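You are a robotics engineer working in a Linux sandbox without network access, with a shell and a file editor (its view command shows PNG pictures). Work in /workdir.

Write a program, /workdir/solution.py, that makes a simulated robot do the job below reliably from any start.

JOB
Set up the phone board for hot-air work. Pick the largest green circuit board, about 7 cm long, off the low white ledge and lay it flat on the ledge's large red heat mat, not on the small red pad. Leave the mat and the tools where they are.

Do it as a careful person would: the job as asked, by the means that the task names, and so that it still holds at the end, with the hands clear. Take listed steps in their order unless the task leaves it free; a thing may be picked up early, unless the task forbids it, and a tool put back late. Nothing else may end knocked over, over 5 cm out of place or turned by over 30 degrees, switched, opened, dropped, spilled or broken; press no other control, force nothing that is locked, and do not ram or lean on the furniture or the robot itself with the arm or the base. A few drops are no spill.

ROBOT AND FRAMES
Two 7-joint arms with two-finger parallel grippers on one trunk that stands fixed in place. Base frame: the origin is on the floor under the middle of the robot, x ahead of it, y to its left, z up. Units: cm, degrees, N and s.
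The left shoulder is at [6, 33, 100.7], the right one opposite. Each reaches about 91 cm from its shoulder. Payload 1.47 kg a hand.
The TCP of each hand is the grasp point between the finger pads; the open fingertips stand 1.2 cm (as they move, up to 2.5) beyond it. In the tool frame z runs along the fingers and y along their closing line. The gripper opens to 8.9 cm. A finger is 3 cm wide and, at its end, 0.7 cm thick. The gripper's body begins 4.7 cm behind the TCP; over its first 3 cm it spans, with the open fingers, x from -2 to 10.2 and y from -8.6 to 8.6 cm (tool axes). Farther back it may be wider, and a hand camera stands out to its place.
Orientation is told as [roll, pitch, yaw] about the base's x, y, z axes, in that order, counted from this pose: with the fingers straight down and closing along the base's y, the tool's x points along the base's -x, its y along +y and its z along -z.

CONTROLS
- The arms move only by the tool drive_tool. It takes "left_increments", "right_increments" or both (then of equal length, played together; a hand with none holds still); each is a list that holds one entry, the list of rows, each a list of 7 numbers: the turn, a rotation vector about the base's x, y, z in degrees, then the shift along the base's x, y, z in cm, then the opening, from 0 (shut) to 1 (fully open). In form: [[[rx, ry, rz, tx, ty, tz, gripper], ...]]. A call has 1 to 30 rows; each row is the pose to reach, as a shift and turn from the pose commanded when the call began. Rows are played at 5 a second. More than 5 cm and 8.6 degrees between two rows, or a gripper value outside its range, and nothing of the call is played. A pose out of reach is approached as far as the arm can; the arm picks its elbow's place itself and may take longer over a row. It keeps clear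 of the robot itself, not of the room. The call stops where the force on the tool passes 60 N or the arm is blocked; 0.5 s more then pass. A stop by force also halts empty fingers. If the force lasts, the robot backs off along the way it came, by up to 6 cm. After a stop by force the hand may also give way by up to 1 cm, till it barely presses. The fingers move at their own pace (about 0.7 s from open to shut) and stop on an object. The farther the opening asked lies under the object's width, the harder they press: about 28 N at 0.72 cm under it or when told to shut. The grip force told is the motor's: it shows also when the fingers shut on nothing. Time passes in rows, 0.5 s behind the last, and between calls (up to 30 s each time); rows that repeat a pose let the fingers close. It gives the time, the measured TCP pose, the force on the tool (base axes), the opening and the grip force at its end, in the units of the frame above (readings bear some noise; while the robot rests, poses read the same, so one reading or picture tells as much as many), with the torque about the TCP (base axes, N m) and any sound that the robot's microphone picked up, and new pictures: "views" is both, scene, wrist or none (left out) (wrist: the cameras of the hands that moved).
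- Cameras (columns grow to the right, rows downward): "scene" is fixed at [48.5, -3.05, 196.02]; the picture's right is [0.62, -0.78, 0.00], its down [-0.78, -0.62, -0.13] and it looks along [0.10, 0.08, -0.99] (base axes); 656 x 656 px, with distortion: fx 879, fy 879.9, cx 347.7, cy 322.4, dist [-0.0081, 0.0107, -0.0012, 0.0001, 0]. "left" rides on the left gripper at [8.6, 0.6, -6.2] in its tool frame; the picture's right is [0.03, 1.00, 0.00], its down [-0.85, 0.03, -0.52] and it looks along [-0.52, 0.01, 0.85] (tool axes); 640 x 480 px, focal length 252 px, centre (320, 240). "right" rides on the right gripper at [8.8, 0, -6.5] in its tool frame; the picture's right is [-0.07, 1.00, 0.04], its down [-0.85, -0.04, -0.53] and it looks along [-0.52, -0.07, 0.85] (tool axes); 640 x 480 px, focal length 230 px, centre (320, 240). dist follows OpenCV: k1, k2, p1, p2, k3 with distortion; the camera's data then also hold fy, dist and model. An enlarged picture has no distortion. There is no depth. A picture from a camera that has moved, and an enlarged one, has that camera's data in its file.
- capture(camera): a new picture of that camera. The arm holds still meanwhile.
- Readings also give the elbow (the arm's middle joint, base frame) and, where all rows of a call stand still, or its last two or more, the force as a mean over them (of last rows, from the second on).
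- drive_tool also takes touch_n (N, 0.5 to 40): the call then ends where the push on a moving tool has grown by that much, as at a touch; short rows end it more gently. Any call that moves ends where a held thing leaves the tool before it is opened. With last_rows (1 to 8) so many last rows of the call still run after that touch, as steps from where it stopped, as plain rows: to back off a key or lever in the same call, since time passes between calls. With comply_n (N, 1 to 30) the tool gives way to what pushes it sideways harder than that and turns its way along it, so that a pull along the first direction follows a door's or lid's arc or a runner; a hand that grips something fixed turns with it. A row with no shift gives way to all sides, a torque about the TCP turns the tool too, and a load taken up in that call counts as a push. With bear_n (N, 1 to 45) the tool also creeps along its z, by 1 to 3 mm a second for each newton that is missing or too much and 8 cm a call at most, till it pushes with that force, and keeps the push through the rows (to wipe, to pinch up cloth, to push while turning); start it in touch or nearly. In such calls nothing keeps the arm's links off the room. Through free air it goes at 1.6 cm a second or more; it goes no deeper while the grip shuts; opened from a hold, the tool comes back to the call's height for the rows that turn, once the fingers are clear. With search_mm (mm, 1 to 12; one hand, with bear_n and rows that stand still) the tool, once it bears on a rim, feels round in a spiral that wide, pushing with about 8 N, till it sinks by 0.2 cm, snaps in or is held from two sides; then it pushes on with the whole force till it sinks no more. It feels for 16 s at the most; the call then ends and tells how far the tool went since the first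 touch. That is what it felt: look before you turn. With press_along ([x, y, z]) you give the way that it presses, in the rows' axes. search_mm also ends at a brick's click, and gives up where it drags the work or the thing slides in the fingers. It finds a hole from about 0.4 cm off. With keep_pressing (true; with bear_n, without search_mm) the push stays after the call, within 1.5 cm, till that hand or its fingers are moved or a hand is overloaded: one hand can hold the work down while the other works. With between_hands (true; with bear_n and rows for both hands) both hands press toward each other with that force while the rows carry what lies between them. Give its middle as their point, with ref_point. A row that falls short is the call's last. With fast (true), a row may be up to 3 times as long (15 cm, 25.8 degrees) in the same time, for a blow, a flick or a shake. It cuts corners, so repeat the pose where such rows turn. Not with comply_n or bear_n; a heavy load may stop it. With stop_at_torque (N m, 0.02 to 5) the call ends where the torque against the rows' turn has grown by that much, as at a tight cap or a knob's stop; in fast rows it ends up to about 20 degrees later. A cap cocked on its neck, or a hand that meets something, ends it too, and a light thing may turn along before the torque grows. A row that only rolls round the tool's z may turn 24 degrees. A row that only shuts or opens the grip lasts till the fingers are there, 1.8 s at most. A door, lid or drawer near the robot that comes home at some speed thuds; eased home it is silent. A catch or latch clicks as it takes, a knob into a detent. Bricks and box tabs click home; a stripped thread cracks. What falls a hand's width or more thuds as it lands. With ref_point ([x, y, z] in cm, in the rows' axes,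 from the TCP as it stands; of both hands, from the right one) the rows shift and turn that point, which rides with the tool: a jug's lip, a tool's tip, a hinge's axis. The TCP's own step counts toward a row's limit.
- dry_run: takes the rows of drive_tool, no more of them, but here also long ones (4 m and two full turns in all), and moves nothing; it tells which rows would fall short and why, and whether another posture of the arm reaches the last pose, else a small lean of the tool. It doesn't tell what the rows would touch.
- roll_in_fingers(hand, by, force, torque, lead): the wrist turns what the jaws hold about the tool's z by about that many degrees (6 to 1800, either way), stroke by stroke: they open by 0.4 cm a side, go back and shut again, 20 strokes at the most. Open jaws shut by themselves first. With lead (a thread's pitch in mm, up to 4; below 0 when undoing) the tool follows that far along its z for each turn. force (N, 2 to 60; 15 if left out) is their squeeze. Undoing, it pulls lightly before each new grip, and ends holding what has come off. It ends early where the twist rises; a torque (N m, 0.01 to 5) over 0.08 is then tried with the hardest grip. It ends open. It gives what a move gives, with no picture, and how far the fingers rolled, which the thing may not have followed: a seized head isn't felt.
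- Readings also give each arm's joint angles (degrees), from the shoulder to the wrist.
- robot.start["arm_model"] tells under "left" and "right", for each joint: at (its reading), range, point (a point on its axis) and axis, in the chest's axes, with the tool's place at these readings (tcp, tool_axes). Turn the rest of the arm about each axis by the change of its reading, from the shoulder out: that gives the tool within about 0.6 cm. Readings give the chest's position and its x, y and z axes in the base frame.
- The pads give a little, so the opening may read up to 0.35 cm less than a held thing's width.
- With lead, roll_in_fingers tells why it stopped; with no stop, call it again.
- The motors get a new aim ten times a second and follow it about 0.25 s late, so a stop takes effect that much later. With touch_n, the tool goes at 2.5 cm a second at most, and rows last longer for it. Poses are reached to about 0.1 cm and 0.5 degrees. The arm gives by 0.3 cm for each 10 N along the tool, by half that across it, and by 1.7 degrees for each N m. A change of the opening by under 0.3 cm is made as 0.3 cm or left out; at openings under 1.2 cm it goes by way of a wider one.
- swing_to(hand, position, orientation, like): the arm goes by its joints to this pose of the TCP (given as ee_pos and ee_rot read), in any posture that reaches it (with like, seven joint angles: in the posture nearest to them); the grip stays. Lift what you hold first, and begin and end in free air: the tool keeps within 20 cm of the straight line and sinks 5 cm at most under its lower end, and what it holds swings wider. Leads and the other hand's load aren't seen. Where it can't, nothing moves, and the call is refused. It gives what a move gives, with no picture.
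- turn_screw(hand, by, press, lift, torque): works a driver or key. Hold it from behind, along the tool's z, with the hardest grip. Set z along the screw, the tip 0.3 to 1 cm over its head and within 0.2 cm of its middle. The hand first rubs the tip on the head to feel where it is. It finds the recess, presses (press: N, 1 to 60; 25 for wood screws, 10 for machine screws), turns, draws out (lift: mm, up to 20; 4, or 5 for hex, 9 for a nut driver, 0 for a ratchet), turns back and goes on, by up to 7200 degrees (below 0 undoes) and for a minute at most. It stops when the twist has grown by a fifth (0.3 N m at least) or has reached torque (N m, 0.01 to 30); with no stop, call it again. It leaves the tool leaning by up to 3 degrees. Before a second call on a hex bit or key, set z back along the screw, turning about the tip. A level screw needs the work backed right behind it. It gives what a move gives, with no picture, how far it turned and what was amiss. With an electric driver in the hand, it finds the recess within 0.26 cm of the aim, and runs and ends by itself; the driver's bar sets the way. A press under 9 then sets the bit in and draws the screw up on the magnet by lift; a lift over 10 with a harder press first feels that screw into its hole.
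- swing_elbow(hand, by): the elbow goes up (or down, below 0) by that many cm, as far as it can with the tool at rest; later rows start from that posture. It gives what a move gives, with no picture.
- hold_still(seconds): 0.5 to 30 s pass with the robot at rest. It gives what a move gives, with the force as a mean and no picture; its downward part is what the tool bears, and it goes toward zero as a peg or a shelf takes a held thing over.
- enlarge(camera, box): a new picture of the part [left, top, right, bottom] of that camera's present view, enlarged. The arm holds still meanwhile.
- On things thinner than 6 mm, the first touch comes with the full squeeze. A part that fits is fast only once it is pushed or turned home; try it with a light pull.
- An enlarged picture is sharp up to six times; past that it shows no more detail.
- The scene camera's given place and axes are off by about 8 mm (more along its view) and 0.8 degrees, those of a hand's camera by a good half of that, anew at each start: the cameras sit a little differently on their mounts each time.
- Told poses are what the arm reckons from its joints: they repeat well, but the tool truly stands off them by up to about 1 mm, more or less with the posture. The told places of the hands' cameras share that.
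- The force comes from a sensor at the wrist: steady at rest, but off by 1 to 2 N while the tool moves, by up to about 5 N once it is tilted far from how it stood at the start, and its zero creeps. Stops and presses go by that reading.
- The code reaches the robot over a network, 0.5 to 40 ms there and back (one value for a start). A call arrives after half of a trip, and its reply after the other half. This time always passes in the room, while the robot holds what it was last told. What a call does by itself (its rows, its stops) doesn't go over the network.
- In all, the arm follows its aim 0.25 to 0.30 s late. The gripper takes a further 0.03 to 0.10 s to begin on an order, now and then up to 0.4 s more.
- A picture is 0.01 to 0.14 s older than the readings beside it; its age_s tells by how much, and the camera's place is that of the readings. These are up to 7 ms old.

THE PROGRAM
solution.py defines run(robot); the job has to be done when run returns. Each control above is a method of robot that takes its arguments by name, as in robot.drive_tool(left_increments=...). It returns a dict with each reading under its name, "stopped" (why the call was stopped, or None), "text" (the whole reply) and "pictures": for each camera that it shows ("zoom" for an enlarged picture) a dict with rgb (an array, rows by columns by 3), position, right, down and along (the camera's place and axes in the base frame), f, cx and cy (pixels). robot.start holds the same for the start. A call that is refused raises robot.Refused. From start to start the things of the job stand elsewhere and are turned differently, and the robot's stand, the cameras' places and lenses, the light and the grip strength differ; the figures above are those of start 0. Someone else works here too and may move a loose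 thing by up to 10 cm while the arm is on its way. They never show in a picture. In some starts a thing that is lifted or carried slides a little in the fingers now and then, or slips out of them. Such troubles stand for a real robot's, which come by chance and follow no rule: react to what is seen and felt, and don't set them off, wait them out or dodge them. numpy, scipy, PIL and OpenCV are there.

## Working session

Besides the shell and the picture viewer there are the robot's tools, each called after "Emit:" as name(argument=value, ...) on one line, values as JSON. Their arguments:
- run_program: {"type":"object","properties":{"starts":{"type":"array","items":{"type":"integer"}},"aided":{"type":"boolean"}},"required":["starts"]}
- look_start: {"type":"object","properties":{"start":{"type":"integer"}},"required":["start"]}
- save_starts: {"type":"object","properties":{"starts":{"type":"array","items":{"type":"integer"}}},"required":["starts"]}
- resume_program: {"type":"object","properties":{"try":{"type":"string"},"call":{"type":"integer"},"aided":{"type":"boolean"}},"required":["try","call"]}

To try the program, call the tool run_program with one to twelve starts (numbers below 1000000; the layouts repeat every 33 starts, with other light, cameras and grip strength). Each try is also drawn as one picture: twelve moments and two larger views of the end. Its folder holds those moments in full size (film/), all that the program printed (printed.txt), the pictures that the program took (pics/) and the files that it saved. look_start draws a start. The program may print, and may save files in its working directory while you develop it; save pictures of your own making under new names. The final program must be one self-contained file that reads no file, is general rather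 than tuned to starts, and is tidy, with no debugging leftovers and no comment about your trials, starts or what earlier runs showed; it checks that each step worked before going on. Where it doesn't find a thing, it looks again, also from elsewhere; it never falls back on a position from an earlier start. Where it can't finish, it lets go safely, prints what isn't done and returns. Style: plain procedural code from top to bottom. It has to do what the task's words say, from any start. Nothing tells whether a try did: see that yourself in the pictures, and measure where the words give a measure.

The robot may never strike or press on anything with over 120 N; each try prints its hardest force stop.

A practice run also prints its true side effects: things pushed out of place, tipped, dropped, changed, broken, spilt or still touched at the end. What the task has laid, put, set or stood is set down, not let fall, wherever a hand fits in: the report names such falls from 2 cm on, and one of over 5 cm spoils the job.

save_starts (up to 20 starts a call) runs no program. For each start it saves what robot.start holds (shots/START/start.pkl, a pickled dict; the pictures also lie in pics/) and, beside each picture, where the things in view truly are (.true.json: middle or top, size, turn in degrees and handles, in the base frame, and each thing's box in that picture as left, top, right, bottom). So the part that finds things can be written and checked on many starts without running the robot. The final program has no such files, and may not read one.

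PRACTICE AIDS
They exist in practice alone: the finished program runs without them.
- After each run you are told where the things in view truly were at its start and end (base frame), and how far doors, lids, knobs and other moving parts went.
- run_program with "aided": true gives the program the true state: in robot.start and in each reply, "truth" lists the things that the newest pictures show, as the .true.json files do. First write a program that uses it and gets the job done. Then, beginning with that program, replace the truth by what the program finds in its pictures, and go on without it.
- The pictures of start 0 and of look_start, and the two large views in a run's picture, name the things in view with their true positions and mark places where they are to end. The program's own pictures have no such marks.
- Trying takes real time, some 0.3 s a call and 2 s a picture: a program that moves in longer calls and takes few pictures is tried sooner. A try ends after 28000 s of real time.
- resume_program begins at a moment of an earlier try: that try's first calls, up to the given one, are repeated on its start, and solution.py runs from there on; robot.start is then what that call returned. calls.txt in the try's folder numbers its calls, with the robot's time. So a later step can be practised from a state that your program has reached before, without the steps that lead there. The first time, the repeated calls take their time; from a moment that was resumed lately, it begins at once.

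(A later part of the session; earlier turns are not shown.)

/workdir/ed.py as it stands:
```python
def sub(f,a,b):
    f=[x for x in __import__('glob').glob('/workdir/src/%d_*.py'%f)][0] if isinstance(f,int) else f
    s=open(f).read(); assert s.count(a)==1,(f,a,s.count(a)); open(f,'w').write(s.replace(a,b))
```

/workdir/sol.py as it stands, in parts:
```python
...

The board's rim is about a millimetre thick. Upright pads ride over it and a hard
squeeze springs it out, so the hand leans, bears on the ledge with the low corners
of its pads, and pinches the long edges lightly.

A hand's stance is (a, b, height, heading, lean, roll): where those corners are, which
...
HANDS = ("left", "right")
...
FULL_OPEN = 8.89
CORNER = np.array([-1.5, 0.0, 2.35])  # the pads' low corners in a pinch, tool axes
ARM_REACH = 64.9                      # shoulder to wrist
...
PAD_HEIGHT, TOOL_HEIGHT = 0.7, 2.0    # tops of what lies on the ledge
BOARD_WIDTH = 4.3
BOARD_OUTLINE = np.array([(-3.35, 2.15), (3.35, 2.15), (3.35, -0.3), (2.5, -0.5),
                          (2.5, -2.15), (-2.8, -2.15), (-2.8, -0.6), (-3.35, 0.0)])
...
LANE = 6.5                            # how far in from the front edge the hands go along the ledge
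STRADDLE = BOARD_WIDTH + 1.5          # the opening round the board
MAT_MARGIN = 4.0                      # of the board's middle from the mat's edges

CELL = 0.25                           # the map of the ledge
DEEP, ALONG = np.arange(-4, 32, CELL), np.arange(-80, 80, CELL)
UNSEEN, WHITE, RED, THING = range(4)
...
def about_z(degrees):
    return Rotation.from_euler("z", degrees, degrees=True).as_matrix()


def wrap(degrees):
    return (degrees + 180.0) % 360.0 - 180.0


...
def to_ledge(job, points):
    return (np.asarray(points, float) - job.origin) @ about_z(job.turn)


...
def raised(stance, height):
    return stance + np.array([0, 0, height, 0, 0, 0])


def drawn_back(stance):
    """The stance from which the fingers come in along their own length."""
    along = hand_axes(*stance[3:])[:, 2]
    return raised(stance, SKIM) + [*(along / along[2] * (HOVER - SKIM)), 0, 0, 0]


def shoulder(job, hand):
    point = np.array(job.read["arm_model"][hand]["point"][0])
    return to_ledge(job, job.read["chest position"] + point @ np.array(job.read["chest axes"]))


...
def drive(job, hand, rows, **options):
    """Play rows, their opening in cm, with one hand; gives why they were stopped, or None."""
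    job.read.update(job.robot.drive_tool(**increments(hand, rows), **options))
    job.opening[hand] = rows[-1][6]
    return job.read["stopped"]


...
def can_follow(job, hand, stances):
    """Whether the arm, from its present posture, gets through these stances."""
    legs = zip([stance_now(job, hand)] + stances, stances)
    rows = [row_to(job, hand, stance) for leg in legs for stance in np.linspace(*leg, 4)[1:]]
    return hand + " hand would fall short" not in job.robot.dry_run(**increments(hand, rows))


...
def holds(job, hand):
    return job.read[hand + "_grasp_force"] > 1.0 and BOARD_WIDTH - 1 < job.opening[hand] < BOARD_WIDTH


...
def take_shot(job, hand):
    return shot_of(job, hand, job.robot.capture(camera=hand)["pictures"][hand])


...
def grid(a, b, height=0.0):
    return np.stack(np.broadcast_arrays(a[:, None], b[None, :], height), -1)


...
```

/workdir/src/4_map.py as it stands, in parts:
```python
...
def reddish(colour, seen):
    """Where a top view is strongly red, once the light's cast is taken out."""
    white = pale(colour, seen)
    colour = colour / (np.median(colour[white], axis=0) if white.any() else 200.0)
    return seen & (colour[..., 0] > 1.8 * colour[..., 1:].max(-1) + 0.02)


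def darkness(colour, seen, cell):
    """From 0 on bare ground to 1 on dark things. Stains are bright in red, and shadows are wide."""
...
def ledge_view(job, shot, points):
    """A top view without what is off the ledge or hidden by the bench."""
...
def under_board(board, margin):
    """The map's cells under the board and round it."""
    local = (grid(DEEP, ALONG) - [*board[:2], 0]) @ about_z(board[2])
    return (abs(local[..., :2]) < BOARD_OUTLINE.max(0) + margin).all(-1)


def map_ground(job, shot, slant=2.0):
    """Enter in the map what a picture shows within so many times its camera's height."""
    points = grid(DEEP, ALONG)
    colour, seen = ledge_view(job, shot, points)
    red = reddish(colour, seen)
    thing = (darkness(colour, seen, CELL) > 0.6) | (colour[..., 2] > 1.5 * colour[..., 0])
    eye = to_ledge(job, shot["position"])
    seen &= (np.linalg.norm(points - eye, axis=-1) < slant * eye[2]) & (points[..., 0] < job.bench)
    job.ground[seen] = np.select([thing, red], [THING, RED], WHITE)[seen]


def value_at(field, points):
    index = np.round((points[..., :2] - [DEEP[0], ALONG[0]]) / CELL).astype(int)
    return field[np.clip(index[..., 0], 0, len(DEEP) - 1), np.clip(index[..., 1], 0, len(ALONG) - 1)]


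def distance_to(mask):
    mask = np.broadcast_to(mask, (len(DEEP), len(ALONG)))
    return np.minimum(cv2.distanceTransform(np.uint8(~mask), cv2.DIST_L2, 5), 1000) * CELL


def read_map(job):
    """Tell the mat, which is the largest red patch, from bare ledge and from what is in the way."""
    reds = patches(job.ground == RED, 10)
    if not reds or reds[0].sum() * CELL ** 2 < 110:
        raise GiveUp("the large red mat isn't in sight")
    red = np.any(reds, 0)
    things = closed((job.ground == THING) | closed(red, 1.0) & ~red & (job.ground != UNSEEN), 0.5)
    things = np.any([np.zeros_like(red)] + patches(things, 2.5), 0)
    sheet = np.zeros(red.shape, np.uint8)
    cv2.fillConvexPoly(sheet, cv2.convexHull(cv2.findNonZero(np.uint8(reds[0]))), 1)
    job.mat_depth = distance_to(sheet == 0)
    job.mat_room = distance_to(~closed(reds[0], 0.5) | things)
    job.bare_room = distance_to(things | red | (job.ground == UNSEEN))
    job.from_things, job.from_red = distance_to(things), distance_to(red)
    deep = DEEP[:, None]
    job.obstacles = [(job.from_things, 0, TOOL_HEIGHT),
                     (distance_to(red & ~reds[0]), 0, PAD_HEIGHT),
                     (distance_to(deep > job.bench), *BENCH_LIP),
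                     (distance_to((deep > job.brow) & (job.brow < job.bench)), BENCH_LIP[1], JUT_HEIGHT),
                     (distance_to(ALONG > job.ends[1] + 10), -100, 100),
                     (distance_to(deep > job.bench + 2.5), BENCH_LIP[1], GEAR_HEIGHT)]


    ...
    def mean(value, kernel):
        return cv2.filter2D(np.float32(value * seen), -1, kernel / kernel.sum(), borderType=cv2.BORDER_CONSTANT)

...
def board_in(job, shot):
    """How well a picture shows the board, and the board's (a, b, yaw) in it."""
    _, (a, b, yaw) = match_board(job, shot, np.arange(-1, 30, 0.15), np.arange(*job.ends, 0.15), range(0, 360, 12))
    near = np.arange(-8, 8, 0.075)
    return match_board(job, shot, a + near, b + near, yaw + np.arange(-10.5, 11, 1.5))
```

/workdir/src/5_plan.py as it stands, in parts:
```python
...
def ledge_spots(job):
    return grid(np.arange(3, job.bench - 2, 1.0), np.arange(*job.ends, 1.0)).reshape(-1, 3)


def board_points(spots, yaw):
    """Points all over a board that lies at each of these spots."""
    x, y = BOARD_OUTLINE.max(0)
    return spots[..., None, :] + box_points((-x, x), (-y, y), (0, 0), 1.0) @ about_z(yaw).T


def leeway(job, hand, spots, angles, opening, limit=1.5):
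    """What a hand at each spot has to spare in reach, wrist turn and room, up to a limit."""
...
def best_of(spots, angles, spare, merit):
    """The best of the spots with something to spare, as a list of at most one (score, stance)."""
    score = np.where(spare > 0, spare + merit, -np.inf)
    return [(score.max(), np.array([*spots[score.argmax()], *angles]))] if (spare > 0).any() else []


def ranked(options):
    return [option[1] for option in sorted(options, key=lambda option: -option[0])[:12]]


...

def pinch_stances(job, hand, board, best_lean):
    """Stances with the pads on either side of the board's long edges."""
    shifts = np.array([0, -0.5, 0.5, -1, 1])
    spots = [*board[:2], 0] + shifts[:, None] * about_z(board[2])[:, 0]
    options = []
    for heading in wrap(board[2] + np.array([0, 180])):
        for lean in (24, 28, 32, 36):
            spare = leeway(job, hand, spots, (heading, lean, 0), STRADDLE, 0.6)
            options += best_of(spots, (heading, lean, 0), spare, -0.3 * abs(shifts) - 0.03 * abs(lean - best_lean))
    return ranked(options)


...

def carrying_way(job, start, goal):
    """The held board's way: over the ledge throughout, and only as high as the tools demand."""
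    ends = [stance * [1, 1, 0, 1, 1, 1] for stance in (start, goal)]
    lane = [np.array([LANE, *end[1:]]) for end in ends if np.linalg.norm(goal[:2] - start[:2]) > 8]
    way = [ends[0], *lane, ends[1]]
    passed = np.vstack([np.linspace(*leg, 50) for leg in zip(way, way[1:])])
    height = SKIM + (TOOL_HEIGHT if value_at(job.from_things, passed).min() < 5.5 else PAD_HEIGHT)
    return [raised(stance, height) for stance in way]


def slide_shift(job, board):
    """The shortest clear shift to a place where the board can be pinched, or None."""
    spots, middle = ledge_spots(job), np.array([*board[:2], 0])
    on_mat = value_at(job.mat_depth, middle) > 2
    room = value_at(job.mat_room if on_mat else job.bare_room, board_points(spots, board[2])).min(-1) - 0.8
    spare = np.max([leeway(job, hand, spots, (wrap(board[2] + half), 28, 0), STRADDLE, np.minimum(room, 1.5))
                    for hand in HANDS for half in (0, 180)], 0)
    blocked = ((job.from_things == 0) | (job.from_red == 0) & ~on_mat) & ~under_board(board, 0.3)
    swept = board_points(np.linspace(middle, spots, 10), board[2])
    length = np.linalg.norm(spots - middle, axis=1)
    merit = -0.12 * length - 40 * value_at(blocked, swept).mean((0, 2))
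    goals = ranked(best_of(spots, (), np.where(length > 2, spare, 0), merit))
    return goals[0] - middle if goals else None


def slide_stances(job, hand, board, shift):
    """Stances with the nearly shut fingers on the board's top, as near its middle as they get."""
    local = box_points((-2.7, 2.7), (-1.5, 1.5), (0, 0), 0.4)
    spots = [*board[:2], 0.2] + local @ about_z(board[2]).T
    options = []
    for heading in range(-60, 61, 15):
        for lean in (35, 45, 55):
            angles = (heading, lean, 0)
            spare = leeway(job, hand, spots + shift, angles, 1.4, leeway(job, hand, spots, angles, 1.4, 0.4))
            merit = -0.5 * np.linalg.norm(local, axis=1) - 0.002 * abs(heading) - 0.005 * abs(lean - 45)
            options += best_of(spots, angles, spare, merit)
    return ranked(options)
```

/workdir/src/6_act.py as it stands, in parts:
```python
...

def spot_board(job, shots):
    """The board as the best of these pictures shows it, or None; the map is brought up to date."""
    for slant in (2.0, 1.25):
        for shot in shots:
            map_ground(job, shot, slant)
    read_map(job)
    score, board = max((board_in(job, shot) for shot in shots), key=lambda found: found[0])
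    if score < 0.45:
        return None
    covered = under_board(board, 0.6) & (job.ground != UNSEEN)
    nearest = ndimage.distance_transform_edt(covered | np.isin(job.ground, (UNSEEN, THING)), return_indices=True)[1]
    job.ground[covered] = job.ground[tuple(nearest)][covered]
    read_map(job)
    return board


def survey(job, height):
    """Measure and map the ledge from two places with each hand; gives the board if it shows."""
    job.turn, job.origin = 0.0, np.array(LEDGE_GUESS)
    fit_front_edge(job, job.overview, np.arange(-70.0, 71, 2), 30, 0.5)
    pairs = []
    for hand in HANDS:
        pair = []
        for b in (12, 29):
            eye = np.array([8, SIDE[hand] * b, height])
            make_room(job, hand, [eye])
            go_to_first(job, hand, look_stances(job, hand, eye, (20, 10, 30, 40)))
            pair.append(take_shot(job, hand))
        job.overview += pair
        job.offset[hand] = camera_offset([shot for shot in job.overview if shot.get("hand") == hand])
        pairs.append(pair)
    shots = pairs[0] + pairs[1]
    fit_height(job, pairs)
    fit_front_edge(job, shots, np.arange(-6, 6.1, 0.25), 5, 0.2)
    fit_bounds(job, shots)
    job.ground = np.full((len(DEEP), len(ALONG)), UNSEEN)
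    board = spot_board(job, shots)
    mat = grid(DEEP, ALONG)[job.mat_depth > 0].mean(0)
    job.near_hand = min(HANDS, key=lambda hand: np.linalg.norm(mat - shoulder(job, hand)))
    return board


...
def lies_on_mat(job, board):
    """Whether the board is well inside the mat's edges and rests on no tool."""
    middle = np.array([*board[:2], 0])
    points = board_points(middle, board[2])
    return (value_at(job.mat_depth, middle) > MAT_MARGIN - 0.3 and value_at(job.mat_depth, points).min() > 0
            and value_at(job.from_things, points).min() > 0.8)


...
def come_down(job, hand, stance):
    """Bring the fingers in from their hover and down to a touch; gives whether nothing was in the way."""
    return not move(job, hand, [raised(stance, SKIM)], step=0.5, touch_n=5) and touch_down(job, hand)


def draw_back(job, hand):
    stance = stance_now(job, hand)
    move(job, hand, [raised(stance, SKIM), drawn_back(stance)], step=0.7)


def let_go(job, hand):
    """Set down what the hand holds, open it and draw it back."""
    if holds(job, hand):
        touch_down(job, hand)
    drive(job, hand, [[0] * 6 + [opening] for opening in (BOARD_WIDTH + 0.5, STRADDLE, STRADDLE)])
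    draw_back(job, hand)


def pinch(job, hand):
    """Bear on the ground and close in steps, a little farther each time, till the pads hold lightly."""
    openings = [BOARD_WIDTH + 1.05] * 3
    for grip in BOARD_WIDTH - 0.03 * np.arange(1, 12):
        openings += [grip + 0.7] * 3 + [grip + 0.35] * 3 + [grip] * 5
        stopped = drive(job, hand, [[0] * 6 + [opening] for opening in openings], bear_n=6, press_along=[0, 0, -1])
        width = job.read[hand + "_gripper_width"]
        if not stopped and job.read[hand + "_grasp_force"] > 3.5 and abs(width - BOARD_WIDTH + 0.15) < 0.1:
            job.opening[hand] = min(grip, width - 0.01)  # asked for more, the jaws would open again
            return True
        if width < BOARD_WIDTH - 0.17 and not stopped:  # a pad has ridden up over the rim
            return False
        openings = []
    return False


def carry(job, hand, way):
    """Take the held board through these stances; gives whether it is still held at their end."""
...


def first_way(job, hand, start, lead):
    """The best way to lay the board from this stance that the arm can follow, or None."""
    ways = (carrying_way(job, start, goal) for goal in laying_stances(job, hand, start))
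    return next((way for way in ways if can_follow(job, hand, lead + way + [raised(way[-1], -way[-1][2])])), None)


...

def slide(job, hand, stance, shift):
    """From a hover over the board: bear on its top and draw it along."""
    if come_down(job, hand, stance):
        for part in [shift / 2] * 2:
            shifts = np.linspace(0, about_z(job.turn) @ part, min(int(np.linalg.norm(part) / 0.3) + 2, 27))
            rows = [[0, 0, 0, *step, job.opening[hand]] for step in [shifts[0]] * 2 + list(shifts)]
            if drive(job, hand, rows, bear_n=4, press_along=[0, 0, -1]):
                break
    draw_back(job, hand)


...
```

```bash
cd /workdir && python - <<'E'
from ed import sub
sub(1,'''The board's rim is about a millimetre thick. Upright pads ride over it and a hard
squeeze springs it out, so the hand leans, bears on the ledge with the low corners
of its pads, and pinches the long edges lightly.
''','''The board's rim is too thin to hold. So the hand leans, bears on the board's margins
with the low corners of its pads, and pinches the raised shield frames between them.
''')
sub(1,"CORNER = np.array([-1.5, 0.0, 2.35])","CORNER = np.array([-1.5, 0.0, 2.40])")
sub(1,"BOARD_WIDTH = 4.3\n","SHIELDS = np.array([-0.8, 0.15, 0])   # the middle of the frames where they are widest, board axes\n")
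sub(1,"STRADDLE = BOARD_WIDTH + 1.5          # the opening round the board\n","""STRADDLE, LANDING = 5.6, 4.0          # openings: round the board, and round its frames
SQUEEZE, NEARLY_SHUT = 2.7, 1.4       # openings: to hold the frames, and to press on them
""")
sub(2,'''    return job.read[hand + "_grasp_force"] > 1.0 and BOARD_WIDTH - 1 < job.opening[hand] < BOARD_WIDTH
''','''    return (job.opening[hand] == SQUEEZE and job.read[hand + "_grasp_force"] > 5
            and SQUEEZE + 0.25 < job.read[hand + "_gripper_width"] < 4.6)
''')
s=open('src/5_plan.py').read()
a=s.index("def pinch_stances"); b=s.index("def carrying_way")
s=s[:a]+'''def pinch_leeway(job, hand, spots, angles, opening, limit):
    """The leeway for a pinch at each spot and for the hover before it."""
    hovers = spots + drawn_back(np.array([0, 0, 0, *angles]))[:3]
    return leeway(job, hand, hovers, angles, STRADDLE, leeway(job, hand, spots, angles, opening, limit))


def pinch_stances(job, hand, board, opening):
    """Stances with the pads on either side of the shield frames."""
    shifts = np.array([0, -0.4, 0.4, -0.8])
    spots = [*board[:2], 0] + (SHIELDS + shifts[:, None] * [1, 0, 0]) @ about_z(board[2]).T
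    options = []
    for heading in wrap(board[2] + np.array([0, 180])):
        for lean in (25, 30, 35, 40):
            spare = pinch_leeway(job, hand, spots, (heading, lean, 0), opening, 0.6)
            options += best_of(spots, (heading, lean, 0), spare, -0.3 * abs(shifts) - 0.02 * abs(lean - 30))
    return ranked(options)


def laying_stances(job, hand, pinch, board):
    """Stances that lay the board well inside the mat or, from the far hand, where the near one gets it."""
    places = ledge_spots(job)
    options = []
    for heading in range(-90, 91, 10):
        angles = (heading, pinch[4], 0)
        spots = places + about_z(heading - pinch[3]) @ [*(pinch[:2] - board[:2]), 0]
        if hand == job.near_hand:
            room = value_at(job.mat_room, board_points(places, heading)).min(-1) - 0.8
            spare = np.minimum(np.minimum(room, value_at(job.mat_depth, places) - MAT_MARGIN), 1.0)
            merit = -0.25 * np.linalg.norm(places - job.mat_middle, axis=1)
        else:
            room = value_at(job.bare_room, board_points(places, heading)).min(-1) - 1.0
            spare = pinch_leeway(job, job.near_hand, spots, (heading, 30, 0), STRADDLE, np.minimum(room, 1.8)) - 0.3
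            merit = -0.02 * np.linalg.norm(spots - pinch[:3], axis=1)
        spare = pinch_leeway(job, hand, spots, angles, STRADDLE, spare)
        options += best_of(spots, angles, spare, merit - 0.002 * abs(heading - pinch[3]) - 0.003 * abs(heading))
    return ranked(options)


def taken_along(board, start, goal):
    """The board's place once the hand has taken it from one stance to another."""
    turn = goal[3] - start[3]
    return np.array([*(goal[:2] + about_z(turn)[:2, :2] @ (board[:2] - start[:2])), board[2] + turn])


'''+s[b:]
open('src/5_plan.py','w').write(s)
sub(5,'''    spare = np.max([leeway(job, hand, spots, (wrap(board[2] + half), 28, 0), STRADDLE, np.minimum(room, 1.5))''','''    spare = np.max([leeway(job, hand, spots, (wrap(board[2] + half), 30, 0), STRADDLE, np.minimum(room, 1.5))''')
sub(5,'''            spare = leeway(job, hand, spots + shift, angles, 1.4, leeway(job, hand, spots, angles, 1.4, 0.4))
''','''            spare = leeway(job, hand, spots, angles, NEARLY_SHUT, 0.4)
            spare = leeway(job, hand, spots + shift, angles, NEARLY_SHUT, spare)
''')
sub(4,"def read_map(job):","def read_map(job, board=None):")
sub(4,'''    job.mat_depth = distance_to(sheet == 0)
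''','''    job.mat_depth, job.mat_middle = distance_to(sheet == 0), grid(DEEP, ALONG)[sheet > 0].mean(0)
''')
sub(4,"[(job.from_things, 0, TOOL_HEIGHT),","[(distance_to(things if board is None else things & ~under_board(board, 0.6)), 0, TOOL_HEIGHT),")
s=open('src/6_act.py').read()
a=s.index("def spot_board"); b=s.index("def survey")
s=s[:a]+'''def spot_board(job, shots):
    """The board as the best of these pictures shows it, or None; the map is brought up to date round it."""
    score, board = max((board_in(job, shot) for shot in shots), key=lambda found: found[0])
    if score < 0.45:
        return None
    covered = under_board(board, 1.0)
    job.ground = np.where(covered, job.ground, mapped(job, shots))
    read_map(job, board)
    return board


'''+s[b:]
a=s.index("def pinch(job"); b=s.index("def carry")
s=s[:a]+'''def pinch(job, hand):
    """Bear on the board, so that the pads can't ride over its frames, and squeeze; gives whether it is held."""
    for openings in ([job.opening[hand]] * 5 + [SQUEEZE] * 6, [SQUEEZE] * 6):
        stopped = drive(job, hand, [[0] * 6 + [opening] for opening in openings], bear_n=15, press_along=[0, 0, -1])
        if not stopped or job.read[hand + "_gripper_width"] < SQUEEZE + 0.25:
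            break
    return holds(job, hand)


'''+s[b:]
a=s.index("def first_way"); b=s.index("def slide(")
s=s[:a]+'''def first_way(job, hand, start, board):
    """The best way to lay the board from this stance that the arm can follow, or None."""
    ways = (carrying_way(job, start, goal) for goal in laying_stances(job, hand, start, board))
    return next((way for way in ways if can_follow(job, hand, [start, *way, raised(way[-1], -way[-1][2])])), None)


def pick_and_lay(job, hand, stance, opening, board):
    """From a hover over the board: pinch it, carry it, look at the place again and set it down."""
    way = first_way(job, hand, stance, board)
    if way is None:
        return
    job.opening[hand] = opening
    if come_down(job, hand, stance) and pinch(job, hand) and carry(job, hand, way) and hand == job.near_hand:
        job.ground = mapped(job, [take_shot(job, hand)])
        read_map(job)
        board = taken_along(board, stance, way[-1])
        if not lies_on_mat(job, board):
            carry(job, hand, first_way(job, hand, way[-1], board) or [])
    let_go(job, hand)


'''+s[b:]
open('src/6_act.py','w').write(s)
sub(6,"for opening in (BOARD_WIDTH + 0.5, STRADDLE, STRADDLE)])\n    draw_back(job, hand)","for opening in [LANDING + 0.6] * 3])\n    draw_back(job, hand)")
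sub(6,"    drive(job, hand, [[0] * 6 + [opening] for opening in [LANDING + 0.6] * 3])","    drive(job, hand, [[0] * 6 + [max(LANDING, job.read[hand + \"_gripper_width\"] + 0.6)]] * 4)")
sub(6,'''    board = spot_board(job, shots)
    mat = grid(DEEP, ALONG)[job.mat_depth > 0].mean(0)
    job.near_hand = min(HANDS, key=lambda hand: np.linalg.norm(mat - shoulder(job, hand)))
''','''    job.ground = mapped(job, shots)
    read_map(job)
    job.near_hand = min(HANDS, key=lambda hand: np.linalg.norm(job.mat_middle - shoulder(job, hand)))
    board = spot_board(job, shots)
    if board is not None:
        job.ground[under_board(board, 1.0) & (job.ground == THING)] = WHITE
        read_map(job, board)
''')
s=open('src/4_map.py').read()
a=s.index("def map_ground"); b=s.index("def value_at")
s=s[:a]+'''def mapped(job, shots):
    """The map with what these pictures show entered in it, each cell from the steepest view of it."""
    ground, points = job.ground.copy(), grid(DEEP, ALONG)
    least_slant = np.full(ground.shape, 2.0)
    for shot in shots:
        colour, seen = ledge_view(job, shot, points)
        thing = (darkness(colour, seen, CELL) > 0.6) | (colour[..., 2] > 1.5 * colour[..., 0])
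        eye = to_ledge(job, shot["position"])
        slant = np.linalg.norm(points - eye, axis=-1) / eye[2]
        better = seen & (slant < least_slant) & (points[..., 0] < job.bench)
        ground[better] = np.select([thing, reddish(colour, seen)], [THING, RED], WHITE)[better]
        least_slant[better] = slant[better]
    return ground


'''+s[b:]
open('src/4_map.py','w').write(s)
E
sed -n '/^def slide(/,$p' src/6_act.py | head -50
```

```text
def slide(job, hand, stance, shift):
    """From a hover over the board: bear on its top and draw it along."""
    if come_down(job, hand, stance):
        for part in [shift / 2] * 2:
            shifts = np.linspace(0, about_z(job.turn) @ part, min(int(np.linalg.norm(part) / 0.3) + 2, 27))
            rows = [[0, 0, 0, *step, job.opening[hand]] for step in [shifts[0]] * 2 + list(shifts)]
            if drive(job, hand, rows, bear_n=4, press_along=[0, 0, -1]):
                break
    draw_back(job, hand)


def hover_at(job, hand, stances, opening, places):
    """Hover before the first of these stances that the arm gets to; gives that stance, or None."""
    if stances:
        make_room(job, hand, places + stances[:1])
    for stance in stances:
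        way = free_way(job, hand, drawn_back(stance)) + [stance]
        if can_follow(job, hand, way) and travel(job, hand, drawn_back(stance), opening):
            return stance
    return None


def approach(job, board, misses):
    """Bring a hand over the board. Gives the hand, its stance and the shift, if it is to slide the board; or None."""
    for hand in (job.near_hand, OTHER[job.near_hand]) if misses % 4 < 3 else ():
        stances = pinch_stances(job, hand, board, (28, 32, 24)[misses % 4])
        goals = laying_stances(job, hand, stances[0]) if stances else []
        stance = hover_at(job, hand, stances, STRADDLE, goals[:1]) if goals else None
        if stance is not None:
            return hand, stance, None
    shift = slide_shift(job, board)
    for hand in handiest(job, board) if shift is not None else ():
        stance = hover_at(job, hand, slide_stances(job, hand, board, shift), 1.4, [])
        if stance is not None:
            return hand, stance, shift
    return None


# ---------------------------------------------------------------- the job

def lay_board_on_mat(job):
    pictures = job.robot.start["pictures"]
    job.overview = [scene_shot(job, pictures["scene"])] + [shot_of(job, hand, pictures[hand]) for hand in HANDS]
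    for hand in HANDS:
        ready_hand(job, hand)
    try:
        board = survey(job, 26)
    except GiveUp:
        job.overview.append(scene_shot(job, job.robot.capture(camera="scene")["pictures"]["scene"]))
        board = survey(job, 36)
```

```bash
cd /workdir && ls && cat build.sh && wc -l src/* && cat src/1*.py src/2*.py
```

```text
base.py
build.sh
dbg.py
dev.py
e.py
ed.py
exp.py
exp2.py
exp3.py
exp4.py
exp5.py
exp6.py
exp7.py
exp8.py
exp9.py
expbase.py
g1.py
m1.png
m2.png
mont.py
pics
pl.py
runs
shots
sol.py
solution.py
src
src_bak16
start0
t1.py
t2.py
t3.py
t4.py
t5.py
t6.py
t7.py
t8.py
t9.py
tab.py
trace.py
cd /workdir; cat src/[1-6]*.py > sol.py; if [ "$1" = final ]; then cp sol.py solution.py; else cat sol.py trace.py $1 > solution.py; fi; python -m pyflakes sol.py 2>/dev/null; python -c "import sol"
  126 src/1_head.py
   79 src/2_motion.py
  144 src/3_see.py
  187 src/4_map.py
  139 src/5_plan.py
  251 src/6_act.py
  926 total
"""Lay the largest circuit board of the white ledge flat on the large red heat mat.

The board's rim is too thin to hold. So the hand leans, bears on the board's margins
with the low corners of its pads, and pinches the raised shield frames between them.

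A hand's stance is (a, b, height, heading, lean, roll): where those corners are, which
way the fingers point over the ledge, how far they lean from upright, and how far the
hand is rolled about them. In the ledge's frame a runs in from the front edge, b along
it to the left, and the height counts from its top. The board's place is (a, b, yaw).
Lengths are in cm, angles in degrees, forces in N.
"""
from types import SimpleNamespace

import cv2
import numpy as np
from scipy import ndimage, optimize
from scipy.spatial.transform import Rotation

HANDS = ("left", "right")
OTHER = {"left": "right", "right": "left"}
SIDE = {"left": 1, "right": -1}

FINGERS_DOWN = np.diag([-1.0, 1.0, -1.0])
FULL_OPEN = 8.89
CORNER = np.array([-1.5, 0.0, 2.40])  # the pads' low corners in a pinch, tool axes
ARM_REACH = 64.9                      # shoulder to wrist
WRIST_BACK, WRIST_ASIDE = 24.7, 7.6   # the wrist from the TCP
UPPER_HAND = [((7.3, 11.3), (-1.7, 1.7), (-10.3, -6.7)), ((-5.9, -3.4), (-2.5, 2.5), (-12.8, -8.8)),
              ((-4.0, 4.0), (-5.3, 5.3), (-30.0, -8.0))]

LEDGE_GUESS = (55.0, 0.0, 72.5)       # only aims the first look; the ledge is then measured
BENCH_LIP = (3.0, 5.5)                # underside and top of the bench over the ledge
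JUT_HEIGHT, GEAR_HEIGHT = 6.5, 17.0   # tops of what lies on the bench's edge and stands behind it
PAD_HEIGHT, TOOL_HEIGHT = 0.7, 2.0    # tops of what lies on the ledge
SHIELDS = np.array([-0.8, 0.15, 0])   # the middle of the frames where they are widest, board axes
BOARD_OUTLINE = np.array([(-3.35, 2.15), (3.35, 2.15), (3.35, -0.3), (2.5, -0.5),
                          (2.5, -2.15), (-2.8, -2.15), (-2.8, -0.6), (-3.35, 0.0)])

SKIM, HOVER, TRAVEL = 0.8, 2.8, 7.0   # heights of the fingers
LANE = 6.5                            # how far in from the front edge the hands go along the ledge
STRADDLE, LANDING = 5.6, 4.0          # openings: round the board, and round its frames
SQUEEZE, NEARLY_SHUT = 2.7, 1.4       # openings: to hold the frames, and to press on them
MAT_MARGIN = 4.0                      # of the board's middle from the mat's edges

CELL = 0.25                           # the map of the ledge
DEEP, ALONG = np.arange(-4, 32, CELL), np.arange(-80, 80, CELL)
UNSEEN, WHITE, RED, THING = range(4)


class GiveUp(Exception):
    """The job can't go on."""


# ---------------------------------------------------------------- geometry

def about_z(degrees):
    return Rotation.from_euler("z", degrees, degrees=True).as_matrix()


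def wrap(degrees):
    return (degrees + 180.0) % 360.0 - 180.0


def tip_beyond(opening):
    """How far the fingertips stand beyond the TCP: they swing on 5.5 cm links."""
    return np.sqrt(5.5 ** 2 - (opening / 2 - 0.9) ** 2) - 3.0


def to_base(job, points):
    return np.asarray(points, float) @ about_z(job.turn).T + job.origin


def to_ledge(job, points):
    return (np.asarray(points, float) - job.origin) @ about_z(job.turn)


def hand_axes(heading, lean, roll):
    """Tool axes of a leaning hand; unless it is rolled, its camera is on the high side."""
    return Rotation.from_euler("ZYZ", [heading + 180, lean, roll], degrees=True).as_matrix() @ FINGERS_DOWN


def tool_pose(job, hand):
    turn = Rotation.from_euler("xyz", job.read[hand + "_ee_rot"], degrees=True)
    return np.array(job.read[hand + "_ee_pos"]), turn.as_matrix() @ FINGERS_DOWN


def stance_pose(job, stance):
    axes = about_z(job.turn) @ hand_axes(*stance[3:])
    return to_base(job, stance[:3]) - axes @ CORNER, axes


def stance_now(job, hand):
    place, axes = tool_pose(job, hand)
    heading, lean, roll = Rotation.from_matrix(axes @ FINGERS_DOWN).as_euler("ZYZ", degrees=True)
    return np.array([*to_ledge(job, place + axes @ CORNER), wrap(heading - 180 - job.turn), lean, roll])


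def raised(stance, height):
    return stance + np.array([0, 0, height, 0, 0, 0])


def drawn_back(stance):
    """The stance from which the fingers come in along their own length."""
    along = hand_axes(*stance[3:])[:, 2]
    return raised(stance, SKIM) + [*(along / along[2] * (HOVER - SKIM)), 0, 0, 0]


def shoulder(job, hand):
    point = np.array(job.read["arm_model"][hand]["point"][0])
    return to_ledge(job, job.read["chest position"] + point @ np.array(job.read["chest axes"]))


def bearing(job, hand, a, b):
    """The heading that points straight away from the hand's shoulder."""
    root = shoulder(job, hand)
    return np.degrees(np.arctan2(b - root[1], a - root[0]))


def spare_reach(job, hand, points, angles):
    """How much farther the arm could stretch, with the pads' corners at these points."""
    axes = hand_axes(*angles)
    span = np.asarray(points) - axes @ (CORNER + [0, 0, WRIST_BACK]) - shoulder(job, hand)
    across = np.linalg.norm(span @ axes[:, :2], axis=-1)
    return ARM_REACH - np.hypot(span @ axes[:, 2], across - WRIST_ASIDE)



# ---------------------------------------------------------------- motion

def increments(hand, rows):
    rows = [[float(v) for v in row[:6]] + [float(np.clip(row[6] / FULL_OPEN, 0, 1))] for row in rows]
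    return {hand + "_increments": [rows]}


def drive(job, hand, rows, **options):
    """Play rows, their opening in cm, with one hand; gives why they were stopped, or None."""
    job.read.update(job.robot.drive_tool(**increments(hand, rows), **options))
    job.opening[hand] = rows[-1][6]
    return job.read["stopped"]


def row_to(job, hand, stance):
    place, axes = tool_pose(job, hand)
    goal, goal_axes = stance_pose(job, stance)
    return [*Rotation.from_matrix(goal_axes @ axes.T).as_rotvec(degrees=True), *(goal - place), job.opening[hand]]


def move(job, hand, stances, step=3.0, **options):
    """Go through these stances in straight lines; gives why it was stopped, or None."""
    path = [stance_now(job, hand)]
    for stance in stances:
        change = stance - path[-1]
        count = max(np.linalg.norm(change[:3]), abs(change[3:]).sum() / 2.5, 0.01) / step
        path += list(np.linspace(path[-1], stance, int(np.ceil(count)) + 1)[1:])
    for first in range(1, len(path), 29):
        rows = [row_to(job, hand, stance) for stance in path[first:first + 29]]
        stopped = drive(job, hand, rows + rows[-1:], **options)
        if stopped:
            return stopped
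    return None


def can_follow(job, hand, stances):
    """Whether the arm, from its present posture, gets through these stances."""
    legs = zip([stance_now(job, hand)] + stances, stances)
    rows = [row_to(job, hand, stance) for leg in legs for stance in np.linspace(*leg, 4)[1:]]
    return hand + " hand would fall short" not in job.robot.dry_run(**increments(hand, rows))


def free_way(job, hand, goal):
    """An empty hand's way to a stance: over the tools and in front of the bench."""
    start = stance_now(job, hand)
    if np.linalg.norm((goal - start) / [2, 2, 2, 10, 10, 10]) < 1:
        return [goal]
    return [np.array([min(end[0], LANE), end[1], max(end[2], TRAVEL), *end[3:]]) for end in (start, goal)] + [goal]


def travel(job, hand, goal, opening):
    """Take an empty hand to a stance; gives whether it got there."""
    job.opening[hand] = opening
    move(job, hand, free_way(job, hand, goal))
    return np.linalg.norm((goal - stance_now(job, hand)) / [1, 1, 1, 5, 5, 5]) < 1


def holds(job, hand):
    return (job.opening[hand] == SQUEEZE and job.read[hand + "_grasp_force"] > 5
            and SQUEEZE + 0.25 < job.read[hand + "_gripper_width"] < 4.6)


def ready_hand(job, hand):
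    """Swing a hand, high over the ledge, to mid-range wrist joints with its camera outward."""
    place = to_ledge(job, tool_pose(job, hand)[0])
    for back, aside, height in ((0, 0, 24), (0, 8, 28), (8, 0, 28), (8, 14, 32), (-6, 0, 32)):
        a, b = place[0] - back, place[1] + SIDE[hand] * aside
        goal, axes = stance_pose(job, [a, b, height, bearing(job, hand, a, b), 10, 0])
        angles = Rotation.from_matrix(axes @ FINGERS_DOWN).as_euler("xyz", degrees=True)
        try:
            job.read.update(job.robot.swing_to(hand=hand, position=goal.tolist(), orientation=angles.tolist(),
                                               like=[*job.read[hand + "_joint angles"][:4], 0, 50, 0]))
        except job.robot.Refused:
            continue
        if not job.read["stopped"]:
            return
    raise GiveUp("the %s hand can't turn its camera to the ledge" % hand)
```

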